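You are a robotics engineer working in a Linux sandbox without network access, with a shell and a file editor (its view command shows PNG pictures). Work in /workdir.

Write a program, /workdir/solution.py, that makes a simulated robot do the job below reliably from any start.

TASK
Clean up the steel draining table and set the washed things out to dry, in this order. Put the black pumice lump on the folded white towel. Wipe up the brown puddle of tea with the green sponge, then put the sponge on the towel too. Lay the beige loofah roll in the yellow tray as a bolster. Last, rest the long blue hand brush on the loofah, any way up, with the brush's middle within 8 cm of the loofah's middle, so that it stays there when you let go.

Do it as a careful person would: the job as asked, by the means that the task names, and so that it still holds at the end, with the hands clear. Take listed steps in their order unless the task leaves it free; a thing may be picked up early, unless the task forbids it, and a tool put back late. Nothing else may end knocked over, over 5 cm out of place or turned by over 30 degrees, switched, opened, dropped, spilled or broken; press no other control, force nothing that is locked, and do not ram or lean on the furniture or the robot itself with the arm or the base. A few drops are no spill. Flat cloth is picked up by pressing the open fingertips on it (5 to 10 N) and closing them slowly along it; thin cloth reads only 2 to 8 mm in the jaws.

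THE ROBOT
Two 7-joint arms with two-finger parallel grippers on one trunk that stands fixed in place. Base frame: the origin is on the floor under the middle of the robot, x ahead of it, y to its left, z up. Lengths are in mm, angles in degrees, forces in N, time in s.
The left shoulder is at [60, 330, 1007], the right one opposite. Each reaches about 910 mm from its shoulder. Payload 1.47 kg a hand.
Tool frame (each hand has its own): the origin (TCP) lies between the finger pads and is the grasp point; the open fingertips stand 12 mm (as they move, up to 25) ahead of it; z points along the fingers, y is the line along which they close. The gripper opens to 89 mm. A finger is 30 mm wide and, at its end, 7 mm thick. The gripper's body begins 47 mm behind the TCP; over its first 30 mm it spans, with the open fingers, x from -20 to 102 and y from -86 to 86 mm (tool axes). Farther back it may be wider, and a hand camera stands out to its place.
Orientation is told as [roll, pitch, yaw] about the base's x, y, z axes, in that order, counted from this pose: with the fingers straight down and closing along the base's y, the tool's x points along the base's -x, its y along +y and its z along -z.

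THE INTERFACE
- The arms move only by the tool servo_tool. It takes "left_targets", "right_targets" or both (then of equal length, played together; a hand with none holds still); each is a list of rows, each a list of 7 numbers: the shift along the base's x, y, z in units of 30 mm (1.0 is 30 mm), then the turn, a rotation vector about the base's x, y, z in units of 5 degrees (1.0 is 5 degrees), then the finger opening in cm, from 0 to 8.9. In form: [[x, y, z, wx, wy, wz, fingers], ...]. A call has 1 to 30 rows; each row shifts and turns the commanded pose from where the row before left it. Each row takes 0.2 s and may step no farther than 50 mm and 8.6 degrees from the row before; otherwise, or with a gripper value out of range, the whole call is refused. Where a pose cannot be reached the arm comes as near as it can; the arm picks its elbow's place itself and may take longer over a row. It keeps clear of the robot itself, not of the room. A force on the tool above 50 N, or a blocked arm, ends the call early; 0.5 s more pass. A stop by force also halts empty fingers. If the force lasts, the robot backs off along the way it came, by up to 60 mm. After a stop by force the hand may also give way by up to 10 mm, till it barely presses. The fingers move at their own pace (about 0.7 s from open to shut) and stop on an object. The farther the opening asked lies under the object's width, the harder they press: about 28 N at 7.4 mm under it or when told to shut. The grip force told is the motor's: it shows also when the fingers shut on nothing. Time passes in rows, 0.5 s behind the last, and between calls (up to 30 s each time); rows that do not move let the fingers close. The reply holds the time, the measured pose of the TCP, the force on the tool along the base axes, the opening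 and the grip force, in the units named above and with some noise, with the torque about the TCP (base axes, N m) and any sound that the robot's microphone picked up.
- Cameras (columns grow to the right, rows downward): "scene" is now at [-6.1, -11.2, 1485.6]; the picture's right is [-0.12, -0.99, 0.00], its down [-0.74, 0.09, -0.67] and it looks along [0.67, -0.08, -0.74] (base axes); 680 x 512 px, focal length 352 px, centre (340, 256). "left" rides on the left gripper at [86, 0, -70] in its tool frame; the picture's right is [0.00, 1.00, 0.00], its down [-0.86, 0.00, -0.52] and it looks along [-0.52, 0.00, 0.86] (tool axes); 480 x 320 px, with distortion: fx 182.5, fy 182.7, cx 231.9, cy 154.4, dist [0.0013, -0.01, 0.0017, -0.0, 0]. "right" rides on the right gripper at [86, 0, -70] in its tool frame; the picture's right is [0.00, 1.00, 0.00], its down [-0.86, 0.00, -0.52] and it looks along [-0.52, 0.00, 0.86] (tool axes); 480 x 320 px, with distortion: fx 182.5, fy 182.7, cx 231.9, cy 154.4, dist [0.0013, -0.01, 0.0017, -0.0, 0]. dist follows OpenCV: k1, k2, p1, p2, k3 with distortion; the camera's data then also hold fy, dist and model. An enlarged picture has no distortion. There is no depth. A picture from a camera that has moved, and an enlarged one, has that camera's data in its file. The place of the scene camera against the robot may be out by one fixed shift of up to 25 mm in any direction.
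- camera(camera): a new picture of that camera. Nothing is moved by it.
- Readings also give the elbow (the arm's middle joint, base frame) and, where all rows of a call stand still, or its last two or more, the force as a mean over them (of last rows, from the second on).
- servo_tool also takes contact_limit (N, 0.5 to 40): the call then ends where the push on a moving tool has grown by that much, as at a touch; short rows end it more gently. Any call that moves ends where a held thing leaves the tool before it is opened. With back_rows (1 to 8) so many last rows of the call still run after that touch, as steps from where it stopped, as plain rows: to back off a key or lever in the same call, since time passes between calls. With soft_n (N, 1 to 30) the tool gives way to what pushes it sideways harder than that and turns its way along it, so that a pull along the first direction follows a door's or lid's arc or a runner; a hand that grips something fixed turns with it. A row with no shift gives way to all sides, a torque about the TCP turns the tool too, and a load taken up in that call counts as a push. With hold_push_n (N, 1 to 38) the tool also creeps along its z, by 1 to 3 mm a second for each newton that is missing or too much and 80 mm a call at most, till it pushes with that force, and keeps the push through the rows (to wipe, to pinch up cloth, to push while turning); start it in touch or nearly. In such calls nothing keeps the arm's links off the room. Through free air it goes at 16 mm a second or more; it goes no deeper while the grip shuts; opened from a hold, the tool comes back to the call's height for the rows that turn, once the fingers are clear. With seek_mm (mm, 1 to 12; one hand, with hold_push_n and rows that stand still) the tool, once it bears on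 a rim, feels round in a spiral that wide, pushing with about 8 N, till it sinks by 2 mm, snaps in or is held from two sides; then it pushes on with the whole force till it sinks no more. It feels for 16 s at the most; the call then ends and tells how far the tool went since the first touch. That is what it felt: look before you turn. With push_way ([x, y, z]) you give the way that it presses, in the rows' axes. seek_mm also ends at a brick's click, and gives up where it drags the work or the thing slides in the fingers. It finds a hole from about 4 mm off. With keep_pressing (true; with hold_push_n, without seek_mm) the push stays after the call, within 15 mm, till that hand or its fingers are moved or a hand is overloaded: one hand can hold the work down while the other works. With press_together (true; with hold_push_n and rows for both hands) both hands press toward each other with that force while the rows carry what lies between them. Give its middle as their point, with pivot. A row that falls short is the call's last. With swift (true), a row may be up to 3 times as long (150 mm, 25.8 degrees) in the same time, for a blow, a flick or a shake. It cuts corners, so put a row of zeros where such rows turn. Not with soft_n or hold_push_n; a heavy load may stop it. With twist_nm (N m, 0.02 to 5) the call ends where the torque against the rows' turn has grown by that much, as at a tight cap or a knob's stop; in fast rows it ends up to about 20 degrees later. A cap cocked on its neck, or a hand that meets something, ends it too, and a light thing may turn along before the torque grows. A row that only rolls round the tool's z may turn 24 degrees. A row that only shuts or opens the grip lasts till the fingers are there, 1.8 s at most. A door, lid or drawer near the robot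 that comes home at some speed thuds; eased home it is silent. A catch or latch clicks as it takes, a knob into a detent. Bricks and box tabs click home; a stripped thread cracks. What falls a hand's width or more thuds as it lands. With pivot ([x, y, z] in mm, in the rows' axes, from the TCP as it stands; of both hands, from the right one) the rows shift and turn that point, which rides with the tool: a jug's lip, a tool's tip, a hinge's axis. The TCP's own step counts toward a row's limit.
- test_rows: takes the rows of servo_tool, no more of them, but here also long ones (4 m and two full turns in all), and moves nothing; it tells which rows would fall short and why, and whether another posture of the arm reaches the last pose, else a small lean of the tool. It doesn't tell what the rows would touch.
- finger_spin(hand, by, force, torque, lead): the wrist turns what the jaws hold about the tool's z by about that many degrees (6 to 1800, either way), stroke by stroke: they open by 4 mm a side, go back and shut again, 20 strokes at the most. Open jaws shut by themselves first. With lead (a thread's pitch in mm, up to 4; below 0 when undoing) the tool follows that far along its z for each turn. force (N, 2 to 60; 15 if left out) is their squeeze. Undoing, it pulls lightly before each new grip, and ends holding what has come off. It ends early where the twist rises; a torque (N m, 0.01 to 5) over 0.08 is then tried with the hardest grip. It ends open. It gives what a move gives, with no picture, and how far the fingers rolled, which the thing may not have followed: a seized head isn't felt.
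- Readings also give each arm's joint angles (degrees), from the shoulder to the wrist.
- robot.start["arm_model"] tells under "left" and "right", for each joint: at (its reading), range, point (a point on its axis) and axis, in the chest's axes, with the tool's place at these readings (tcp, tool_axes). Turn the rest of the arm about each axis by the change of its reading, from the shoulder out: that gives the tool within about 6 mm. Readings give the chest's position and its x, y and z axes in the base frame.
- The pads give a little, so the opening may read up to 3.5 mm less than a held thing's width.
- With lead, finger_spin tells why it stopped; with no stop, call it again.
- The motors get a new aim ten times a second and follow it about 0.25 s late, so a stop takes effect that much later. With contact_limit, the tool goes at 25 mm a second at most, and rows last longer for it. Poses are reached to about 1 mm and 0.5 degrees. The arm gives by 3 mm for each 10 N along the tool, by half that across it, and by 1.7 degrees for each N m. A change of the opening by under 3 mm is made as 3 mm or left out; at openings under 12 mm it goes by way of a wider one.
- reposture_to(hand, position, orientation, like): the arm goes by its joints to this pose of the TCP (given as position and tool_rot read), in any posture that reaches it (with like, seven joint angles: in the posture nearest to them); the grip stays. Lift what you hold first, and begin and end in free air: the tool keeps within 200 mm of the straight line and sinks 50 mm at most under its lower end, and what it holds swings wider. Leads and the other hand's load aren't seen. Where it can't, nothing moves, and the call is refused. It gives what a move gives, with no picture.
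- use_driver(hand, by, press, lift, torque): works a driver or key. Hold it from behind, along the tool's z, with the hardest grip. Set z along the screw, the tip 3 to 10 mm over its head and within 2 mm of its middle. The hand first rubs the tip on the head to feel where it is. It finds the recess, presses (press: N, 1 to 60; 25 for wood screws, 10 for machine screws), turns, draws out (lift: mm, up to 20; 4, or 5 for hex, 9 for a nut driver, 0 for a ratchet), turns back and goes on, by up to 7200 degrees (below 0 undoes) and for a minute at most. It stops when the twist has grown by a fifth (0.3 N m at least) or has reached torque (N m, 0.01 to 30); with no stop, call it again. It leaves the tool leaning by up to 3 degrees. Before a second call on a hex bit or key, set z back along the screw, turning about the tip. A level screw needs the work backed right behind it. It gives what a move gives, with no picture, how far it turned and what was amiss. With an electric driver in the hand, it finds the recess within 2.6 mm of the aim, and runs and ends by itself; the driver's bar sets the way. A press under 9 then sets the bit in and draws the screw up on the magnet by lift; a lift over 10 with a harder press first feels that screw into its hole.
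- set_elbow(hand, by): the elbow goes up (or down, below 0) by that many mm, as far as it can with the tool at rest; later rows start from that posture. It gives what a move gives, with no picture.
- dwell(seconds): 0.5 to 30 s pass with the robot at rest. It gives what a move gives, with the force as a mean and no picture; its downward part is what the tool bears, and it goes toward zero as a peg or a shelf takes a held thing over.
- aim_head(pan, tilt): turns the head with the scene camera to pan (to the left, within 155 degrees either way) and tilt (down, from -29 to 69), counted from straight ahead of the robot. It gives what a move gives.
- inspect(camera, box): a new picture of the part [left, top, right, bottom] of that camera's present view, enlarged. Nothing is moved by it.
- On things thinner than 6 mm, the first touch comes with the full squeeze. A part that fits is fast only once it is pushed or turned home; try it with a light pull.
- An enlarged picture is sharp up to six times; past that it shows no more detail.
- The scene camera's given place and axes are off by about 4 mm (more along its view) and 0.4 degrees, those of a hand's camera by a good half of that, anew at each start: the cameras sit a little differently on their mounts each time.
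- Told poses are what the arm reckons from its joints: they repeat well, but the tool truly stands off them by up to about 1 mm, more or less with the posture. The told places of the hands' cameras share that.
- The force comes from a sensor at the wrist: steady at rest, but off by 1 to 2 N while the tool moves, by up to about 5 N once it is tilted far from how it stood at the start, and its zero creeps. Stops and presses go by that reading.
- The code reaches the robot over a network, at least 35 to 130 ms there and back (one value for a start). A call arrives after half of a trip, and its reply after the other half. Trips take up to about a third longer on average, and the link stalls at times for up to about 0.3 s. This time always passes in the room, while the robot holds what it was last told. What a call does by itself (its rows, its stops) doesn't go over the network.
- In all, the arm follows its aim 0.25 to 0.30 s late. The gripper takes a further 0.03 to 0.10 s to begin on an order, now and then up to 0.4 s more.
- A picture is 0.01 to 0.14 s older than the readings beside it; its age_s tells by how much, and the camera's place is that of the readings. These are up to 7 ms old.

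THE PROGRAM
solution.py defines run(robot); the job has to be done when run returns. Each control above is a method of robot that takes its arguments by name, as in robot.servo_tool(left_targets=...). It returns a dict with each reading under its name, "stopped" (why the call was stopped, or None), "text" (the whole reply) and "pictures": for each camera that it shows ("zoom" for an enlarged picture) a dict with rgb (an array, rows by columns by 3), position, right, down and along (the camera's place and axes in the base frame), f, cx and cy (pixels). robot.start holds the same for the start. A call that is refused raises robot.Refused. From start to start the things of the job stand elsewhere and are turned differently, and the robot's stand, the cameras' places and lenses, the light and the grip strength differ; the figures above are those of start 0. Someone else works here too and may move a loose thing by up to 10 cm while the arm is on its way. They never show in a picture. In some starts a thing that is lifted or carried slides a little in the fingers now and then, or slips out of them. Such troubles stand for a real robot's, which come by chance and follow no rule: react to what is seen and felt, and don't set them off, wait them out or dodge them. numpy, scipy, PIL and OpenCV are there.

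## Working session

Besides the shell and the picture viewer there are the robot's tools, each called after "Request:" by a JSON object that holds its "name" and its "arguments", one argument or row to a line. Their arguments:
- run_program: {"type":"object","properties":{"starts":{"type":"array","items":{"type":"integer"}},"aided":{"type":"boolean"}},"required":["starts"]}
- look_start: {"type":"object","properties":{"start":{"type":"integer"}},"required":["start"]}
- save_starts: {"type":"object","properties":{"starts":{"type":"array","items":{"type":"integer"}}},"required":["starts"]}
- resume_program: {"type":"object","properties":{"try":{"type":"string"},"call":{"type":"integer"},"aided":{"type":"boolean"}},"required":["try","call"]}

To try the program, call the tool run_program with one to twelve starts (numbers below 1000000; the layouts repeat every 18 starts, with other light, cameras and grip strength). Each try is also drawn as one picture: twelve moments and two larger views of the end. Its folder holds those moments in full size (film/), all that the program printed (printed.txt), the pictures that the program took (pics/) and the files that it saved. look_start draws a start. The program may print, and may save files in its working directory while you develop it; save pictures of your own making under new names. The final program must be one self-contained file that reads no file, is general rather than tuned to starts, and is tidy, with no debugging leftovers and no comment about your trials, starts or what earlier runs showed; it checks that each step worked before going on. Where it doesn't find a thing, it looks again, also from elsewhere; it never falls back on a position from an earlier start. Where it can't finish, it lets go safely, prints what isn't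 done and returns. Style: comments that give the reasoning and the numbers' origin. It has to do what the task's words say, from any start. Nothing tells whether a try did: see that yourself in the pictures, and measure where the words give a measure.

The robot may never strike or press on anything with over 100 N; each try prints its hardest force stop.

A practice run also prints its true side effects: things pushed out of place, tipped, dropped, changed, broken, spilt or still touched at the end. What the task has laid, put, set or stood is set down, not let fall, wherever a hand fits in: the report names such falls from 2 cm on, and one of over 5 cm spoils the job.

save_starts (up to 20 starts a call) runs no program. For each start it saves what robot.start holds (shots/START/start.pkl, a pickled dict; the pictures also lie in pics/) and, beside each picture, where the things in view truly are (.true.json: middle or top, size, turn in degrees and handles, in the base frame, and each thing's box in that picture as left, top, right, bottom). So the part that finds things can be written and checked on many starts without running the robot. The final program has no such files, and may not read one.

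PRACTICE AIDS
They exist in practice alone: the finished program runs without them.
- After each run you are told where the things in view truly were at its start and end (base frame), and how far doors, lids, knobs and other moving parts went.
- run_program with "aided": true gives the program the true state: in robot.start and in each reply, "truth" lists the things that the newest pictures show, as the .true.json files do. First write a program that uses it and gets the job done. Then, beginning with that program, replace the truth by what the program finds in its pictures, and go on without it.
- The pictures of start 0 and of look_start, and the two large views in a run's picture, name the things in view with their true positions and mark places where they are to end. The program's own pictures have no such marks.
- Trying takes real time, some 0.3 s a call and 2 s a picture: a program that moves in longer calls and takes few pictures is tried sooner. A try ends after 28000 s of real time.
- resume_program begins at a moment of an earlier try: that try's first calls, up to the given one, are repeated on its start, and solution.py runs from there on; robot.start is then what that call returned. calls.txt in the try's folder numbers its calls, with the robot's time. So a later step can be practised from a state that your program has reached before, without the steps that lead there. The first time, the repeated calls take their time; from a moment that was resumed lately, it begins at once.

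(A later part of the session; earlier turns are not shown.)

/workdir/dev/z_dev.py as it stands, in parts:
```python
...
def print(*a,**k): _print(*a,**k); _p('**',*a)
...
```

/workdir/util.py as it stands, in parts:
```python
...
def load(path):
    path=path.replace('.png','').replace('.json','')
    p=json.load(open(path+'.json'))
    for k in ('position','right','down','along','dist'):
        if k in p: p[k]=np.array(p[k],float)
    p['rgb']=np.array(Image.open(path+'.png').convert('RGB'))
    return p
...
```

```bash
cd /workdir && python3 - <<'EOF'
import pickle,numpy as np
R=pickle.load(open('runs/040_start10/rec.pkl','rb'))
for i,(n,kw,r) in enumerate(R['log'],1):
    if 102<=i<=146 and 'right_position' in r:
        h='right' if 'right_targets' in kw or kw.get('hand')=='right' else 'left'
        print(i,n[:9],h[0],len(kw.get(h+'_targets',[])),np.round(r[h+'_position']).astype(int).tolist(),np.round(r[h+'_tool_rot']).astype(int).tolist(),'q',np.round(r[h+'_joint angles']).astype(int).tolist(),'el',np.round(r[h+'_elbow']).astype(int).tolist(),r['time_s'])
print(R['start']['arm_model']['right']['range'],R['start']['arm_model']['left']['range'])
print(R['log'][129][2]['text'][:700])
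EOF
sed -n 138,146p runs/040_start10/calls.txt | cut -c1-250
```

```text
102 servo_too r 8 [496, -663, 969] [0, 22, 90] q [-42, 7, 11, 112, -25, 51, 73] el [132, -381, 1291] 219.5
103 servo_too r 11 [408, -507, 1024] [-1, 6, 102] q [-37, -21, 11, 129, 0, 67, 51] el [22, -289, 1299] 228.9
104 servo_too r 11 [421, -354, 1073] [-28, -20, 137] q [-25, -20, 0, 124, 33, 87, 18] el [12, -308, 1300] 231.7
105 servo_too r 11 [433, -202, 1121] [-73, -12, 169] q [-13, -20, -4, 136, 70, 90, -14] el [7, -322, 1300] 234.5
106 servo_too r 11 [530, -230, 1106] [-90, 0, 173] q [-11, 6, -9, 121, 83, 101, -37] el [137, -354, 1294] 237.3
107 servo_too l 7 [415, 117, 1100] [27, 8, 165] q [17, -21, 0, 122, 28, 73, -8] el [4, 346, 1299] 239.3
108 servo_too l 7 [500, 0, 1102] [61, 7, 176] q [22, -2, -3, 116, 69, 63, -22] el [99, 318, 1302] 241.5
109 servo_too l 7 [572, -100, 1105] [90, 0, 180] q [21, 21, 1, 101, 102, 71, -34] el [202, 274, 1262] 243.5
111 servo_too l 5 [574, -138, 1106] [90, 0, 180] q [24, 24, 3, 96, 103, 67, -33] el [212, 260, 1253] 245.7
112 servo_too l 13 [573, -191, 1106] [90, 0, 180] q [28, 29, 5, 89, 105, 61, -32] el [224, 239, 1238] 248.9
113 servo_too l 2 [573, -191, 1106] [90, 0, 180] q [28, 29, 5, 89, 104, 61, -32] el [225, 239, 1237] 250.3
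114 servo_too r 2 [530, -229, 1106] [-90, 0, 173] q [-11, 6, -9, 121, 83, 101, -37] el [137, -354, 1294] 251.6
115 servo_too r 10 [519, -319, 1106] [-90, 0, 173] q [-18, 11, -14, 114, 77, 112, -38] el [157, -376, 1285] 254.2
116 servo_too r 10 [373, -364, 1107] [-62, -15, 165] q [-24, -17, -18, 126, 47, 107, -17] el [21, -330, 1302] 258.7
117 servo_too r 10 [228, -487, 1106] [-20, -16, 134] q [-39, -34, -15, 124, 11, 107, 0] el [-42, -265, 1279] 261.3
118 servo_too r 10 [172, -613, 1097] [0, 0, 115] q [-47, -35, -15, 126, -8, 88, 6] el [-36, -248, 1276] 263.9
119 servo_too l 10 [560, -204, 1123] [74, 37, -176] q [38, 20, 4, 93, 100, 34, -60] el [175, 236, 1265] 267.8
120 servo_too l 10 [542, -220, 1100] [-8, 71, 120] q [61, 23, -9, 85, 130, -1, -129] el [146, 191, 1256] 270.4
121 servo_too l 10 [525, -236, 1077] [-76, 32, 70] q [105, 57, -67, 78, 143, -10, -145] el [40, 69, 1148] 273.2
122 set_elbow l 0 [526, -236, 1076] [-76, 33, 70] q [104, 57, -69, 76, 158, -10, -161] el [46, 70, 1151] 274.5
123 servo_too l 9 [514, -247, 1026] [-90, 0, 75] q [100, 78, -67, 63, 132, -30, -150] el [56, 35, 1047] 276.9
124 set_elbow l 0 [513, -249, 1026] [-90, 0, 75] q [86, 62, -27, 68, 86, -50, -134] el [106, 52, 1104] 278.5
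125 servo_too l 1 [517, -246, 1025] [-90, 0, 75] q [85, 63, -27, 67, 86, -50, -136] el [109, 52, 1101] 279.3
126 servo_too r 14 [277, -449, 1167] [10, 29, 154] q [-31, -66, 6, 140, -3, 77, 0] el [-148, -197, 1174] 283.0
127 set_elbow r 0 [277, -450, 1167] [9, 29, 154] q [-31, -66, 6, 140, -3, 77, 0] el [-148, -197, 1174] 283.9
128 servo_too r 14 [414, -235, 1167] [68, 24, -145] q [-30, -68, 51, 141, -13, 50, 2] el [-144, -167, 1149] 287.3
129 set_elbow r 0 [414, -235, 1167] [67, 23, -144] q [8, -39, 32, 137, -52, 71, 31] el [-93, -323, 1262] 288.8
130 servo_too r 13 [454, -174, 1167] [80, 11, -137] q [76, -14, -16, 127, -79, 101, 37] el [69, -356, 1303] 291.6
132 servo_too r 11 [356, -325, 1143] [43, 34, -166] q [71, -56, -14, 143, -63, 106, 54] el [2, -538, 1212] 296.1
133 set_elbow r 0 [356, -325, 1143] [43, 35, -166] q [65, -56, -11, 144, -62, 102, 53] el [-21, -527, 1215] 297.1
134 servo_too r 11 [249, -491, 1117] [3, 22, 143] q [48, -84, -21, 138, -49, 115, 58] el [-116, -556, 1089] 299.9
135 set_elbow r 0 [249, -491, 1116] [3, 22, 143] q [-12, -66, -11, 143, -20, 82, 19] el [-183, -290, 1174] 301.6
136 servo_too r 9 [172, -612, 1098] [0, 0, 115] q [-20, -42, -31, 124, -20, 93, 20] el [-103, -301, 1255] 304.0
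137 set_elbow r 0 [172, -612, 1098] [0, 0, 115] q [-56, -34, -8, 126, -5, 88, 2] el [-14, -234, 1279] 305.4
138 servo_too l 9 [498, -233, 1072] [-62, 20, 84] q [69, 52, 0, 43, 120, -55, -172] el [152, 84, 1148] 308.0
139 servo_too l 9 [494, -228, 1080] [-57, 23, 87] q [60, 58, 33, 31, 99, -67, -175] el [170, 81, 1127] 309.1
140 servo_too l 7 [494, -227, 1079] [-56, 23, 87] q [60, 58, 33, 30, 100, -67, -176] el [171, 81, 1127] 309.9
144 servo_too l 8 [493, -225, 1080] [-55, 24, 88] q [58, 58, 40, 30, 95, -69, -175] el [173, 82, 1128] 313.9
145 servo_too l 8 [492, -224, 1082] [-54, 24, 88] q [57, 57, 40, 33, 95, -69, -174] el [175, 87, 1134] 314.9
[[-175.0, 175.0], [-116.0, 118.0], [-175.0, 175.0], [-3.0, 181.0], [-175.0, 175.0], [-95.0, 178.0], [-175.0, 175.0]] [[-175.0, 175.0], [-116.0, 118.0], [-175.0, 175.0], [-3.0, 181.0], [-175.0, 175.0], [-95.0, 178.0], [-175.0, 175.0]]
time_s: 291.6
left_position: [516.9, -246.1, 1025.2]
left_tool_rot: [-89.8, -0.2, 75.3]
left_wrist_force: [0.5, -0.3, -3.3]
left_moment: [-0.16, -0.17, 0.0]
left_opening: 36.1
left_grasp_force: 21.7
left_joint angles: [85.0, 62.5, -27.2, 66.6, 86.5, -50.0, -135.4]
left_elbow: [109.0, 52.0, 1100.9]
right_position: [453.5, -174.2, 1167.3]
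right_tool_rot: [80.2, 11.3, -137.0]
right_wrist_force: [-0.5, -1.1, 0.3]
right_moment: [0.03, 0.02, 0.17]
right_opening: 68.4
right_grasp_force: 0.1
right_joint angles: [75.7, -14.2, -16.1, 126.6, -78.6, 101.4, 37.4]
right_elbow: [69.1, -355.9, 1303.0]
right hand out of reach, approached as far as the arm can: row 5 (row 5: the arm would meet the other arm; 
138 308.0 s servo_tool
139 309.1 s servo_tool
140 309.9 s servo_tool
141 310.0 s inspect
142 310.1 s camera
143 310.2 s camera
144 313.9 s servo_tool
145 314.9 s servo_tool
146 315.0 s inspect
```

View /workdir/runs/040_start10/film.png

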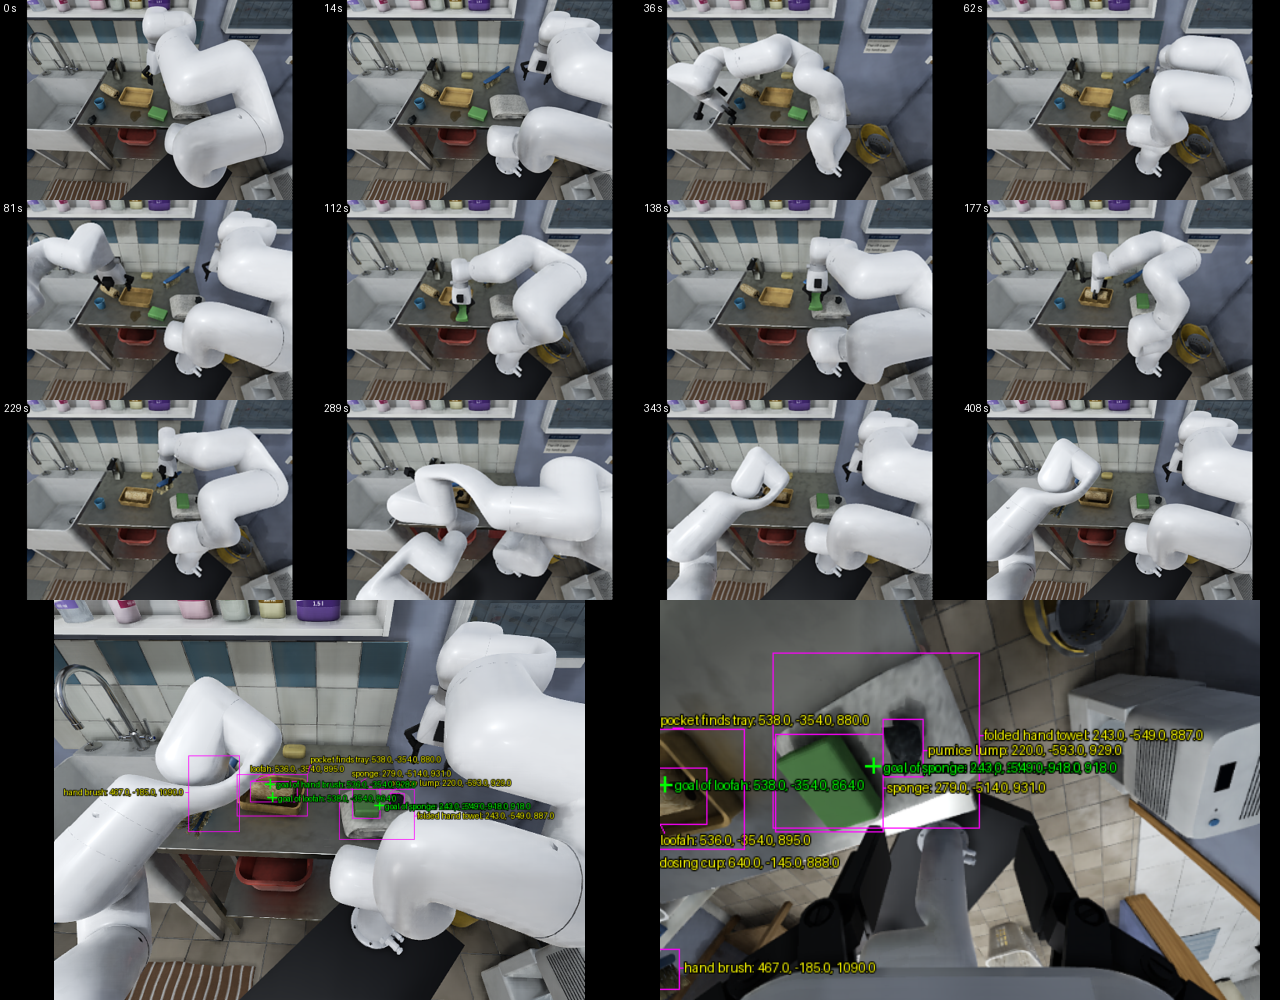

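```bash
cd /workdir && wc -l src/*.py && cat src/a_geometry.py src/b_models.py
```

```text
  102 src/a_geometry.py
  136 src/b_models.py
  287 src/c_vision.py
  153 src/d_world.py
  430 src/e_plan.py
   31 src/f_goals.py
  105 src/g_body.py
  468 src/h_job.py
 1712 total
"""Clear the steel draining table and set the washed things out to dry.

The pumice goes on the towel, the sponge wipes up the tea and follows it, the loofah goes into the
tray and the brush on to the loofah.

Seeing: each thing is a few rounded boxes of one colour, whose outline is fitted to the pictures of
the head and the hands. Moving: the same boxes are the obstacles among which grips and paths are
chosen. Every grip and every set-down is preceded by a fresh look and followed by a check.

Lengths are in mm, angles in degrees, forces in N. A pose is a 4 x 4 matrix in the base frame.
"""
from collections import namedtuple
from contextlib import suppress
from functools import lru_cache
from itertools import product

import cv2
import numpy as np
from scipy.spatial import cKDTree
from scipy.spatial.transform import Rotation

# ---------------------------------------------------------------------------------------------------
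# Geometry
# ---------------------------------------------------------------------------------------------------

UP = np.array([0.0, 0.0, 1.0])


def wrap(angle, period=360.0):
    return (angle + period / 2) % period - period / 2


def frame(position=(0, 0, 0), yaw=0.0, pitch=0.0, roll=0.0):
    pose = np.eye(4)
    pose[:3, :3] = Rotation.from_euler("xyz", [roll, pitch, yaw], degrees=True).as_matrix()
    pose[:3, 3] = position
    return pose


def shifted(pose, by):
    pose = pose.copy()
    pose[:3, 3] += by
    return pose


def inverse(pose):
    return np.linalg.inv(pose)


def carried(pose, points):
    """Points of a pose's own frame in the base frame; a stack of poses gives a stack of results."""
    return np.asarray(points) @ np.swapaxes(pose[..., :3, :3], -1, -2) + pose[..., None, :3, 3]


def local(pose, point):
    return (point - pose[:3, 3]) @ pose[:3, :3]


def bearing(vector):
    return np.degrees(np.arctan2(vector[1], vector[0]))


def apart(a, b):
    """The distance and the angle between two poses."""
    cosine = (np.trace(a[:3, :3].T @ b[:3, :3]) - 1) / 2
    return np.linalg.norm(a[:3, 3] - b[:3, 3]), np.degrees(np.arccos(np.clip(cosine, -1, 1)))


def nearly(a, b, distance, angle):
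    return np.less(apart(a, b), (distance, angle)).all()


# Directions spread evenly over a sphere (Fibonacci lattice).
_K = np.arange(160) + 0.5
_Z = 1 - _K / 80
DIRECTIONS = np.c_[np.sqrt(1 - _Z ** 2) * np.cos(2.39996 * _K), np.sqrt(1 - _Z ** 2) * np.sin(2.39996 * _K), _Z]


class Box:
    """A box given by its three ranges. Its corners are rounded by one radius or by one for each axis."""

    def __init__(self, x, y, z, corner=0.0):
        low, high = np.sort(np.array([x, y, z], float)).T
        self.middle, self.half = (low + high) / 2, (high - low) / 2
        radii = np.minimum(corner, self.half)
        self.radius = radii.min()
        bulge = DIRECTIONS * (radii > 0)
        bulge /= np.maximum(np.linalg.norm(bulge, axis=1, keepdims=True), 1e-9)
        self.skin = np.unique(self.middle + np.sign(DIRECTIONS) * (self.half - radii) + radii * bulge, axis=0)

    def balls(self):
        """Rows of x, y, z and radius: balls that fill the box, near enough for a 4 mm wall not to pass."""
        core = self.half - self.radius
        axes = [np.linspace(-c, c, int(np.ceil(2 * c / (8 + 1.2 * self.radius))) + 1) for c in core]
        points = self.middle + np.array(list(product(*axes)))
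        return np.c_[points, np.full(len(points), self.radius)]


def span(size):
    return -size / 2, size / 2


# ---------------------------------------------------------------------------------------------------
# The things, the furniture and the robot. Sizes are measured; each frame lies in its thing's middle.
# ---------------------------------------------------------------------------------------------------

TOP = 860.0                      # height of the table top
LEVEL = {"table": TOP, "towel": TOP + 54, "tray": TOP + 4, "loofah": TOP + 65}     # what things are laid on
TABLE = np.array([560.0, 760.0])  # its depth and width; its frame has x towards the wall and z = 0 on it

# Ranges of hue (0 yellow, 90 red, -40 green, -135 blue), saturation and brightness, as View measures
# them. The lower limits of brightness keep out the dim mirror images in the steel.
Colour = namedtuple("Colour", "hue saturation brightness")
GREEN = Colour((-70, -20), (0.36, 2), (0.15, 9))
BLUE = Colour((-155, -124), (0.33, 2), (0.15, 9))
CYAN = Colour((-126, -95), (0.33, 2), (0.05, 9))
YELLOW = Colour((17, 40), (0.32, 2), (0.25, 9))
LEMON = Colour((0, 17), (0.3, 2), (0.5, 9))
BEIGE = Colour((14, 40), (0.15, 0.36), (0.7, 9))
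STRAW = Colour((5, 32), (0.12, 0.38), (0.3, 9))
BROWN = Colour((10, 40), (0.17, 0.7), (0.3, 9))
BLACK = Colour((-215, -55), (-1, 0.3), (0.001, 0.85))    # bluish, unlike the shadows between the things
SOOT = Colour((-999, 999), (-1, 0.3), (0.001, 0.7))
WHITE = Colour((-999, 999), (-1, 0.12), (1.4, 9))

# painted: the convex parts that show the colour, as points. solid: the boxes to keep clear of.
# stances: the ways it can lie, as its pose over a point of the surface.
# period: the turn about the vertical after which it looks the same.
Shape = namedtuple("Shape", "colour painted solid stances period")


def hull(*boxes):
    return np.vstack([box.skin for box in boxes])


def stance(height, roll=0.0, pitch=0.0):
    return frame(height * UP, 0, pitch, roll)


def plain(colour, box, other_stances=()):
    return Shape(colour, [box.skin], [box], [stance(box.half[2]), *other_stances], 180)


# The brush has its head towards +x and its bristles towards -z.
BRUSH_BLUE = [hull(Box((-18, 92), span(33), (9, 24), (6, 6, 4)), Box((-18, 142), span(26), (9, 24), (6, 6, 4))),
              hull(Box((-6, 10), span(22), (14, 32), 8), Box((-142, -126), span(17), (21, 37), 8))]
BRUSH_BLOCK = Box((-20, 142), span(36), (8, 24), 4)
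BRUSH_HANDLE = Box((-142, 8), span(22), (15, 37), 8)
BRISTLES = Box((-16, 140), span(44), (-39, 8), 6)
STRAY_BRISTLES = Box((-26, 150), span(58), (-41, -10), 5)     # they hide things but are in nobody's way
TRAY_WALLS = [Box((s * 96, s * 101), span(142), span(40)) for s in (1, -1)] + \
             [Box(span(202), (s * 66, s * 71), span(40)) for s in (1, -1)]
LOOFAH_ENDS = [Box((s * 70, s * 75), span(59), span(59), (0, 30, 30)) for s in (1, -1)]
SPOUT = Box((-80, 40), span(38), (58, 78), 6)
LUMP = np.array([(-7, 7, 17), (0, -11, 12), (11, 0, 13), (-31, 1, 4), (23, 1, -1), (13, -15, -4), (-32, 0, -8),
                 (-27, -9, -9), (-8, -16, -9), (16, -14, -9), (24, -2, -9), (19, 19, -8), (-23, 17, -9),
                 (17, -3, -14)], float)       # the corners of the pumice

# In the order in which they are looked for: a thing found explains pixels that would mislead later.
SHAPES = {
    "sponge": plain(GREEN, Box(span(100), span(66), span(32), 3), other_stances=[stance(33, 90)]),
    "cup": Shape(CYAN, [hull(Box(span(59), span(59), (25, 28), (30, 30, 0)),
                             Box(span(46), span(46), span(55), (23, 23, 0)))],
                 [Box(span(60), span(60), span(55), 10)], [stance(27.5)], 15),
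    "brush": Shape(BLUE, BRUSH_BLUE, [BRUSH_BLOCK, BRUSH_HANDLE, BRISTLES],
                   [stance(39), stance(30, 180, 2.6), stance(18, 90), stance(18, -90)], 360),
    "tray": Shape(YELLOW, [hull(Box(span(207), span(147), (16, 20), (18, 18, 0)),
                                Box(span(192), span(132), span(40), (14, 14, 0)))],
                  TRAY_WALLS + [Box(span(200), span(140), (-20, -16))], [stance(20)], 180),
    "soap": plain(LEMON, Box(span(92), span(57), span(36), 14)),
    "dispenser": Shape(SOOT, [SPOUT.skin], [SPOUT, Box((-25, 82), span(78), span(156), 15),
                                             Box((12, 38), span(26), (78, 100), 8)], [stance(78)], 180),
    "towel": Shape(WHITE, [Box(span(230), span(166), (-27, 26), (28, 12, 26)).skin],
                   [Box(span(238), span(176), (-27, 32), 15)], [stance(27)], 180),
    "loofah": Shape(BEIGE, [Box(span(150), span(59), span(59), (8, 30, 30)).skin],
                    [Box(span(151), span(61), span(61), 22)], [stance(30.5)], 180),
    "pumice": Shape(BLACK, [LUMP], [Box((-32, 25), (-17, 20), (-14, 17), 12)], [stance(14)], 360),
}
# Seen from close above, the steel glares as white as the towel, and the robot's own dark chest looks
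# like the spout. These two are taken from the head's pictures alone.
HEAD_ONLY = ("towel", "dispenser")
BYSTANDERS = ("cup", "soap", "dispenser")       # they have no part in the job

# What stands round the table, in the table's frame.
ROOM = [
    Box(span(TABLE[0]), span(TABLE[1]), (-100, 0)),    # the top itself
    Box((285, 400), span(3000), (-900, 1500)),         # the wall behind it
    Box((120, 290), (-330, 1200), (425, 900)),         # the shelf on that wall
    Box((-300, 290), (385, 1100), (-300, 45)),         # the sink
    Box((0, 290), (560, 760), (0, 420)),               # its tap
    Box((-1000, 290), (-1000, -640), (-900, 1500)),    # the drying rack and the wall on the right
]

HANDS = ("left", "right")
SHOULDER = {"left": np.array([60.0, 330.0, 1007.0]), "right": np.array([60.0, -330.0, 1007.0])}
FLIP = frame(pitch=180)          # the tool's axes at the orientation [0, 0, 0]
OPEN = 89.0


def fingertip(opening):
    """How far the tips stand ahead of the TCP: they swing forward as they close."""
    return np.interp(opening, [40, 60, 70, OPEN], [24, 21, 18, 12])


def hand_boxes(opening):
    """The hand in the tool frame: both fingers (three boxes each), then the body, camera and flange."""
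    inner, tip = opening / 2, fingertip(opening)
    boxes = []
    for s in (1, -1):
        boxes += [Box(span(30), (s * inner, s * (inner + 7)), (tip - 22, tip), 3),
                  Box(span(30), (s * inner, s * (inner + 15)), (tip - 55, tip - 20), 6),
                  Box(span(26), (s * 25, s * (inner + 42)), (-90, tip - 55), 12)]
    return boxes + [Box(span(44), span(104), (-110, -47), 15), Box((-52, 42), span(104), (-150, -80), 25),
                    Box((70, 106), span(36), (-98, -58), 10), Box((35, 85), span(20), (-145, -90), 10),
                    Box(span(100), span(100), (-300, -140), 50)]


def before_own_camera(opening):
    """What a hand's camera sees of the hand: the fingers and the front edge of the body."""
    return hand_boxes(opening)[:6] + [Box((0, 38), span(104), (-70, -47))]


def arm_solids(model, angles, chest):
    """The arm's links as capsules, from the robot's own model of its joints."""
    moved, points, axes = chest, [], []
    for point, axis, at, angle in zip(model["point"], model["axis"], model["at"], angles):
        points.append(carried(moved, [point])[0])
        axes.append(moved[:3, :3] @ axis)
        turn = np.eye(4)
        turn[:3, :3] = Rotation.from_rotvec(np.multiply(axis, angle - at), degrees=True).as_matrix()
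        moved = moved @ shifted(turn, point - turn[:3, :3] @ point)
    forearm = points[4] + axes[4] * ((points[3] - points[4]) @ axes[4])     # it leaves the elbow sideways
    wrist = points[6] + axes[6] * ((points[4] - points[6]) @ axes[6])
    chain = [points[1] - 200 * UP, points[1], points[2], points[3], forearm, points[4], wrist]
    return [np.r_[a + radius * DIRECTIONS, b + radius * DIRECTIONS]
            for a, b, radius in zip(chain, chain[1:], (85, 85, 80, 75, 72, 62))]
```

```bash
cd /workdir && cat src/c_vision.py
```

```text
# ---------------------------------------------------------------------------------------------------
# Seeing
# ---------------------------------------------------------------------------------------------------

def band(value, limits, soft):
    """+1 well inside the limits, 0 on them, -1 well outside."""
    return np.clip(np.minimum(value - limits[0], limits[1] - value) / soft, -1, 1)


class View:
    """One picture, free of distortion and colour cast, with what the robot hides in it marked."""

    def __init__(self, picture, in_the_way, from_head, shift=(0, 0, 0)):
        self.from_head = from_head
        rgb, f = picture["rgb"], picture["f"]
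        self.lens = np.array([[f, 0, picture["cx"] - 0.5], [0, picture.get("fy", f), picture["cy"] - 0.5], [0, 0, 1]])
        if "dist" in picture:
            rgb = cv2.undistort(rgb, self.lens, np.asarray(picture["dist"], float))
        self.rgb = rgb
        self.axes = np.array([picture["right"], picture["down"], picture["along"]], float)
        self.position = np.asarray(picture["position"], float) + shift
        self.size = np.array(rgb.shape[1::-1])
        self.clear = rgb.any(2)
        self.hide(in_the_way)

        # Ratios of the channels do not depend on the shading. The steel, the tiles and the sink are grey
        # and fill most of any view, so the commonest ratio is the colour cast. The 8 tames dark noise.
        log = np.log(cv2.GaussianBlur(rgb.astype(np.float32), (0, 0), 0.7) + 8)
        chroma = log[..., [0, 2]] - log[..., [1]]
        sample = chroma[self.clear & (log[..., 1] > np.log(60)) & (log.max(2) < np.log(245))][::5]
        cast = np.zeros(2, np.float32)
        for radius in (0.25, 0.15, 0.1, 0.05, 0.05):
            near = sample[np.linalg.norm(sample - cast, axis=1) < radius]
            cast = np.median(near, 0) if len(near) else cast
        self.chroma, self.light = chroma - cast, log[..., 1]
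        self.saturation = np.linalg.norm(self.chroma, axis=2)
        self.hue = wrap(np.degrees(np.arctan2(self.chroma[..., 0], -self.chroma[..., 1])) + 90) - 90

    def hide(self, solids):
        self.clear &= self.mask(solids, grow=2) == 0

    def set_table(self, table):
        """Mark the table top and measure brightness against its bare steel (the part without glare)."""
        self.on_table = self.mask([carried(table, ROOM[0].skin * (1, 1, 0))]) > 0
        steel = self.light[self.on_table & self.clear & (self.saturation < 0.1)]
        self.brightness = self.light - np.percentile(steel if len(steel) > 200 else self.light, 25)
        self.matches = {}

    def project(self, points):
        seen = (np.asarray(points) - self.position) @ self.axes.T
        seen[..., 2] = np.maximum(seen[..., 2], 15)
        return (seen / seen[..., 2:] @ self.lens.T)[..., :2]

    def unproject(self, pixels, height):
        """Where the lines of sight through these pixels reach a height."""
        rays = np.c_[pixels, np.ones(len(pixels))] @ np.linalg.inv(self.lens).T @ self.axes
        return self.position + rays * (height - self.position[2]) / np.minimum(rays[:, 2:], -1e-3)

    def scale(self, point):
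        """Millimetres for each pixel at a point."""
        return max((point - self.position) @ self.axes[2], 50) / self.lens[0, 0]

    def outlines(self, solids):
        solids = [points for points in solids if ((points - self.position) @ self.axes[2]).max() > 20]
        return [cv2.convexHull(self.project(points).astype(np.float32))[:, 0] for points in solids]

    def mask(self, solids, grow=0):
        mask = fill(self.outlines(solids), np.zeros(2, int), self.size)
        return cv2.dilate(mask, np.ones((2 * grow + 1,) * 2, np.uint8))

    def match(self, colour):
        """From +1 where a pixel has the colour to -1 where it has not."""
        if colour not in self.matches:
            self.matches[colour] = np.minimum.reduce([
                band(self.hue, colour.hue, 1.7 / (self.saturation + 0.01)),    # pale colours have a vague hue
                band(self.saturation, colour.saturation, 0.06),
                band(self.brightness, np.log(colour.brightness), 0.2)]).astype(np.float32)
        return self.matches[colour]


def fill(outlines, low, high):
    """The pixels from low to high that lie within any of the outlines (drawn to a sixteenth of a pixel)."""
    mask = np.zeros((high - low)[::-1], np.uint8)
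    for outline in outlines:
        cv2.fillConvexPoly(mask, np.round((outline - low) * 16).astype(np.int32), 1, shift=4)
    return mask


def skins(boxes, pose):
    return [carried(pose, box.skin) for box in boxes]


def covering(name, pose):
    return skins(SHAPES[name].solid + [STRAY_BRISTLES] * (name == "brush"), pose)


def find_table(view):
    """The rectangle of the table's size, round the sponge or tray, that has the most contrast on its sides."""
    cell = 6.0
    steps = np.arange(-200, 1400, cell), np.arange(-1000, 1000, cell)
    grid = np.stack([*np.meshgrid(*steps, indexing="ij"), np.full((len(steps[0]), len(steps[1])), TOP)], -1)
    vivid = (view.saturation > 0.35) & ((np.abs(view.hue + 40) < 20) | (np.abs(view.hue - 25) < 8))
    layers = np.dstack([view.light, 3 * view.chroma, vivid]).astype(np.float32)
    layers[~view.clear] = np.nan
    depth, width = np.round(TABLE / cell).astype(int)

    def best_at(yaw):
        points = carried(frame(yaw=yaw), grid)
        plan = cv2.remap(layers, view.project(points).astype(np.float32), None, cv2.INTER_LINEAR,
                         borderValue=(np.nan,) * 4)
        score = 0
        for axis, length, reach in ((0, width, depth // 2), (1, depth, width // 2)):
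            change = np.roll(plan[..., :3], -1, axis) - np.roll(plan[..., :3], 1, axis)
            # Hidden parts count as a middling edge; the camera's unknown shift may scale the plan by 4 %.
            edge = np.nan_to_num(np.minimum(np.linalg.norm(change, axis=2), 0.3), nan=0.1)
            edge = cv2.blur(edge, (length, 1) if axis == 0 else (1, length))
            edge = cv2.dilate(edge, np.ones((5, 1) if axis == 0 else (1, 5), np.uint8))
            score = score + np.roll(edge, reach, axis) + np.roll(edge, -reach, axis)
        things = cv2.blur(np.nan_to_num(plan[..., 3]), (width, depth))
        facing = (grid[..., 0] > TABLE[0] / 2) & (np.abs(grid[..., 1]) < TABLE[1] / 2)   # robot at its front
        score = (score + np.minimum(things, 0.08) * 4) * (things > 0.01) * facing
        best = np.unravel_index(np.argmax(cv2.GaussianBlur(score, (0, 0), 1.5)), score.shape)
        return score[best], yaw, points[best]

    _, yaw, _ = max(map(best_at, range(-80, 81, 2)), key=lambda found: found[0])
    score, yaw, middle = max(map(best_at, yaw + np.arange(-2, 2.1, 0.5)), key=lambda found: found[0])
    return frame(middle, yaw), score


# fit: how much of the outline's visible area has the thing's colour, from -1 to 1.
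# seen: how much of the outline is visible in the best of the views.
Sighting = namedtuple("Sighting", "pose fit seen")
FREEDOMS = ("x", "y", "z", "roll", "pitch", "yaw")
ON_THE_FLAT = ("x", "y", "yaw")


def within(view, evidence, solids, excused=()):
    """The evidence within the solids' outline, the number of pixels with any, and the visible share of
    the outline. Before the excused solids the right colour counts half and a wrong one not at all."""
    outlines = view.outlines(solids)
    if not outlines:
        return 0, 0, 0
    corners = np.vstack(outlines)
    low = np.clip(corners.min(0), 0, view.size).astype(int)
    high = np.clip(corners.max(0) + 2, 0, view.size).astype(int)
    if (high <= low).any():
        return 0, 0, 0
    inside = fill(outlines, low, high) > 0
    evidence = evidence[low[1]:high[1], low[0]:high[0]][inside]
    counts = np.where(fill(view.outlines(excused), low, high)[inside], 0.5 * (evidence > 0), evidence != 0)
    share = np.count_nonzero(evidence) / max(sum(map(cv2.contourArea, outlines)), 1)
    return (evidence * counts).sum(), counts.sum(), min(share, 1)


class Fitter:
    """Lays a thing's outline over the pixels of its colour in several views at once."""

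    # Things that account for pixels which have another thing's colour, or which hide it.
    MISLEADING = {"loofah": ["brush"], "tray": ["brush"], "pumice": ["dispenser", "cup"], "towel": ["pumice"]}

    def __init__(self, name, views, others):
        self.name, self.shape, self.views, self.evidence = name, SHAPES[name], views, []
        self.tray = others.get("tray")
        for view in views:
            evidence = view.match(self.shape.colour).copy()
            # What may stand in front of the thing says nothing about it.
            for cover in {GREEN, BLUE, CYAN} | ({BEIGE} if name == "tray" else set()):
                if cover != self.shape.colour:
                    evidence[(view.match(cover) > 0) & (evidence < 0)] = 0
            for other in set(self.MISLEADING.get(name, [])) & set(others):
                evidence[view.mask(covering(other, others[other]), grow=2) > 0] = 0
            if name in ("towel", "pumice"):      # off the table there are white tiles and dark corners
                beyond = ~view.on_table
                if "towel" in others:
                    beyond &= view.mask(covering("towel", shifted(others["towel"], 30 * UP))) == 0
                evidence[beyond & (evidence > 0)] = 0
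            self.evidence.append(evidence * view.clear)

    def excused(self, camera, pose):
        """Where a camera may see other colours within the outline: the brush's bristles in front of its
        block, the dark holes in the loofah's end, and the walls of the tray in front of the loofah."""
        def between(boxes, holder):
            ends = local(holder, np.array([camera, pose[:3, 3]]))
            return skins([box for box in boxes if np.prod((ends - box.middle) @ box.middle) < 0], holder)

        if self.name == "brush" and local(pose, camera)[2] < 0:
            return skins([BRISTLES], pose)
        if self.name == "loofah":
            return between(LOOFAH_ENDS, pose) + ([] if self.tray is None else between(TRAY_WALLS, self.tray))
        return []

    def sums(self, pose):
        """What `within` tells, for each view."""
        solids = [carried(pose, points) for points in self.shape.painted]
        return np.array([within(view, evidence, solids, self.excused(view.position, pose))
                         for view, evidence in zip(self.views, self.evidence)])

    def weights(self, pose):
        """Square millimetres for each pixel at table height, so that near and far views count alike."""
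        return np.array([min(view.scale(view.unproject(view.project(pose[None, :3, 3]), TOP)[0]),
                             1.5 * view.scale(pose[:3, 3])) ** 2 for view in self.views])

    def score(self, pose):
        """For choosing between poses. The brush's blue alone looks much the same whichever way up it is."""
        evidence = self.sums(pose)[:, 0]
        if self.name == "brush":
            evidence = evidence + [0.3 * within(view, np.maximum(view.match(STRAW), 0) * view.clear,
                                                skins([BRISTLES], pose))[0] for view in self.views]
        return evidence @ self.weights(pose)

    def judge(self, pose):
        sums = self.sums(pose)
        evidence, visible, _ = self.weights(pose) @ sums
        return Sighting(pose, evidence / max(visible, 1), sums[:, 2].max())

    def refine(self, pose, free=ON_THE_FLAT, step=8.0, trust=1.0):
        """Pattern search in some of the six freedoms. It goes by the thing's own axes (levelled, if the
        thing lies on the flat), since a step off a long thing's axis costs more than it can gain."""
        weights = self.weights(pose) * trust
        reach = np.abs(self.shape.painted[0]).max()
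        best = self.sums(pose)[:, 0] @ weights
        while step > 0.3:
            before = best
            axes = frame(yaw=bearing(pose[:3, 0]))[:3, :3] if free == ON_THE_FLAT else pose[:3, :3]
            for index, sign in product(map(FREEDOMS.index, free), (1, -1)):
                move, trial = axes[:, index % 3] * sign * step, pose.copy()
                if index < 3:
                    trial[:3, 3] += move
                else:       # a turn that moves the thing's ends by the step
                    trial[:3, :3] = cv2.Rodrigues(move / reach)[0] @ pose[:3, :3]
                score = self.sums(trial)[:, 0] @ weights
                if score > best + 2 * step:      # a slight price on moving keeps hidden ends where they were
                    pose, best = trial, score
            if best == before:
                step /= 2
        return self.judge(pose)

    def search(self, floor):
        """Try every stance and turn at the strongest patches of the colour. floor(point) is the height
        of what a thing would lie on there, or None off the table."""
        patch = self.shape.painted[0].mean(0)
        size = np.median(np.ptp(self.shape.painted[0], axis=0))
        starts = [[] for _ in self.shape.stances]

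        def level_at(view, pixel):
            """The first of the surfaces that the line of sight comes down on."""
            height = self.shape.stances[0][2, 3] + patch[2]
            return next((level for level in (LEVEL["towel"], LEVEL["tray"], TOP)
                         if floor(view.unproject([pixel], level + height)[0]) == level), None)

        for view, evidence in zip(self.views, self.evidence):
            sigma = max(0.3 * size / view.scale(view.unproject([view.size / 2], TOP)[0]), 2)
            density = cv2.GaussianBlur(np.maximum(evidence, 0), (0, 0), sigma)
            peaks = np.argwhere((density == cv2.dilate(density, np.ones((9, 9), np.uint8))) & (density > 0.12))
            peaks = peaks[np.argsort(-density[tuple(peaks.T)]), ::-1][:60]
            spots = [(pixel, level) for pixel in peaks for level in [level_at(view, pixel)] if level]
            for (pixel, level), (lying, kept) in product(spots[:5], zip(self.shape.stances, starts)):
                trials = []
                for yaw in range(0, self.shape.period, 15):
                    pose = frame(level * UP, yaw) @ lying
                    middle = carried(pose, [patch])[0]
                    pose = shifted(pose, view.unproject([pixel], middle[2])[0] - middle)
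                    trials.append((self.sums(pose)[:, 0] @ self.weights(pose), pose))
                kept += sorted(trials, key=lambda trial: -trial[0])[:3]
        found = [self.refine(pose, step=16) for trials in starts
                 for _, pose in sorted(trials, key=lambda trial: -trial[0])[:6]]
        found = [sighting for sighting in found if floor(sighting.pose[:3, 3]) is not None]
        return max(found, key=lambda sighting: self.score(sighting.pose), default=None)


def camera_shift(camera, pairs):
    """The shift of the head's camera that brings the places where it sees things on to those where the
    hands' cameras see them. Raising the camera draws every place towards it."""
    rows, gaps = [], []
    for by_head, by_hand in pairs:
        sight = by_head - camera
        rows.append(np.c_[np.eye(2), -sight[:2] / sight[2]])
        gaps.append((by_hand - by_head)[:2])
    rows, gaps, trust = np.array(rows), np.array(gaps), np.ones(len(pairs))
    for _ in range(10):     # a pair is good to about 4 mm; one that is far off has been moved or mistaken
        weighted = rows * trust[:, None, None]
        shift = np.linalg.solve(np.einsum("nij,nik->jk", weighted, rows) + np.eye(3) * (4 / 15) ** 2,
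                                np.einsum("nij,ni->j", weighted, gaps))
        trust = 1 / (1 + (np.linalg.norm(rows @ shift - gaps, axis=1) / 6) ** 2)
    return shift
```

```bash
cd /workdir && cat src/d_world.py
```

```text
def turn_between(name, a, b):
    """The angle between two poses of a thing, apart from turns that leave its look the same."""
    return min(apart(a, frame(yaw=yaw) @ b)[1] for yaw in range(0, 360, SHAPES[name].period))


class World:
    """Where the table, the things and the tea are believed to be."""

    def __init__(self, table):
        self.table = table
        self.poses = {}
        self.fresh = set()               # the things that the latest look confirmed
        self.exact = set()               # the things whose poses were measured from close by
        self.wet = np.zeros((0, 3))      # points of the puddle

    def on_table(self, points, margin=0.0):
        return (np.abs(local(self.table, points)[..., :2]) < TABLE / 2 - margin).all()

    def over(self, name, points, margin=0.0):
        """Whether points lie within the footprint of the towel, the tray or the loofah."""
        half = np.abs(SHAPES[name].painted[0]).max(0)[:2]
        return name in self.poses and (np.abs(local(self.poses[name], points)[..., :2]) < half - margin).all()

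    def near_tea(self, points, margin):
        return (np.linalg.norm(self.wet[::7, None, :2] - points[:, :2], axis=-1) < margin).any()

    def floor(self, name, point):
        """The height of what the named thing would lie on at a point, or None off the table."""
        for bearer in ("towel", "tray"):
            if name not in ("towel", "tray", "dispenser") and self.over(bearer, point, 10):
                return LEVEL[bearer]
        return TOP if self.on_table(point, -15) else None

    def lose(self, name):
        self.poses.pop(name, None)
        self.fresh.discard(name)
        self.exact.discard(name)

    def assume(self, name, pose):
        """Take a pose from the hand that holds the thing."""
        self.lose(name)
        self.poses[name] = pose

    def stance_of(self, name):
        return max(SHAPES[name].stances, key=lambda lying: lying[2, :3] @ self.poses[name][2, :3])

    def update(self, views, held=None):
        self.fresh = set()
        for name in SHAPES:
            usable = [view for view in views if view.from_head or name not in HEAD_ONLY]
            if name != held and usable:
                self.locate(name, usable)

    def locate(self, name, views):
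        """Follow a thing from where it was, and search the whole table for it too: it may have been moved."""
        fitter = Fitter(name, views, self.poses)
        best = fitter.search(lambda point: self.floor(name, point))
        there = fitter.judge(self.poses[name]) if name in self.poses else None
        if there:
            followed = fitter.refine(there.pose)
            if best is None or fitter.score(best.pose) < 1.08 * fitter.score(followed.pose):
                best = followed
            if not self.outweighs(best, there):
                best = there
        if best and name in ("sponge", "loofah", "brush"):
            best = self.propped_up(fitter, best)
        if not best or best.fit < 0.45 or best.seen < 0.4:
            if there and there.seen > 0.5 and there.fit < -0.3 and name not in BYSTANDERS:
                self.lose(name)
            return

        # A hand's camera within 330 mm is good to 3 mm; the head's may be 15 mm out on small or dark things.
        pose = self.facing_the_room(best.pose) if name == "dispenser" else best.pose
        close = [share > 0.7 and np.linalg.norm(pose[:3, 3] - view.position) < 330
                 for view, (_, _, share) in zip(views, fitter.sums(pose))]
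        if any(close):
            pose = fitter.refine(pose, trust=np.where(close, 1, 0.2)).pose
            self.exact.add(name)
        elif name in self.exact and apart(pose, there.pose)[0] < (22 if name == "pumice" else 14) and (
                name in ("pumice", "cup") or turn_between(name, pose, there.pose) < 10):
            pose = there.pose
        else:
            self.exact.discard(name)
        self.poses[name] = pose
        self.fresh.add(name)

    @staticmethod
    def outweighs(new, old):
        """The less is seen of a thing's old place, the more it takes to show that it has left: a hidden
        thing's mirror image in the steel would draw it away. Nobody moves a thing by over 100 mm."""
        if old.seen > 0.8:
            return True
        if old.seen > 0.4:
            return new.fit > max(old.fit + 0.2, 0.6) and new.seen > 0.4
        return new.fit > 0.7 and new.seen > 0.7 and apart(new.pose, old.pose)[0] < 130

    @staticmethod
    def propped_up(fitter, flat):
        """A thing that has been dropped may lean on another. It takes two views to tell."""
        def in_two_views(sighting):
            return np.count_nonzero(fitter.sums(sighting.pose)[:, 2] > 0.4) >= 2

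        if flat.fit > 0.7 or not in_two_views(flat):
            return flat
        free = fitter.refine(flat.pose, FREEDOMS, step=16)
        lowest = np.vstack(skins(fitter.shape.solid, free.pose))[:, 2].min()
        plainly = free.fit > flat.fit + 0.15 and np.greater(apart(free.pose, flat.pose), (12, 10)).any()
        return free if plainly and in_two_views(free) and lowest > TOP - 10 else flat

    def facing_the_room(self, pose):
        """The spout looks the same from both ends; the dispenser's body is at the end by the wall."""
        if pose[:3, 0] @ self.table[:3, 0] > 0:
            return pose
        return pose @ frame(SPOUT.middle * (2, 2, 0), 180)

    def tea(self, view):
        """The patches of tea in a view, plainest first, and the part of the table that the view shows.
        Both are points on the table top, 2 mm apart."""
        steps = [np.arange(-size / 2 + 8, size / 2 - 8, 2.0) for size in TABLE]
        grid = carried(self.table, np.stack(np.meshgrid(*steps, [0.0], indexing="ij"), -1)[:, :, 0])
        covered = view.mask([points for name, pose in self.poses.items()
                             for points in covering(name, pose)], grow=4) > 0
        layers = np.dstack([view.chroma[..., 0] - view.chroma[..., 1], view.clear & ~covered]).astype(np.float32)
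        plan = cv2.remap(layers, view.project(grid).astype(np.float32), None, cv2.INTER_LINEAR)
        warmth, bare = cv2.GaussianBlur(plan[..., 0], (0, 0), 0.7), plan[..., 1] > 0.99

        # An opening with a 100 mm disc takes a puddle away and leaves the tint of the steel round it.
        disc, cross = cv2.getStructuringElement(cv2.MORPH_ELLIPSE, (51, 51)), np.ones((3, 3), np.uint8)
        rise = warmth - cv2.morphologyEx(np.where(bare, warmth, 0.7).astype(np.float32), cv2.MORPH_OPEN, disc)
        # The steel mirrors the yellow things in the same brown, but softly. Over two cells the warmth
        # changes by 0.14 or more at the edge of tea and by 0.07 at most at that of a mirror image.
        sharpness = (cv2.morphologyEx(warmth, cv2.MORPH_GRADIENT, cross) - 0.09) * bare
        patches = []
        for level in (0.09, 0.13, 0.18, 0.24):
            count, labels, stats, _ = cv2.connectedComponentsWithStats(((rise > level) & bare).astype(np.uint8))
            for label in np.flatnonzero(stats[1:, cv2.CC_STAT_AREA] >= 6) + 1:
                patch = labels == label
                rim = cv2.morphologyEx(patch.astype(np.uint8), cv2.MORPH_GRADIENT, cross) > 0
                patches.append((sharpness[rim].sum(), patch))
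        taken, found = np.zeros_like(bare), []
        for score, patch in sorted(patches, key=lambda entry: -entry[0]):
            if score > 0 and not taken[patch].any():
                taken |= patch
                found.append(grid[patch])
        return found, grid[bare]

    def recheck_tea(self, view):
        """What is left of the puddle or has been smeared from it. A part that is hidden is still wet."""
        patches, bare = self.tea(view)
        hidden = cKDTree(bare).query(self.wet)[0] > 3
        self.wet = np.vstack([self.wet[hidden], *(patch for patch in patches if self.near_tea(patch, 30))])
```

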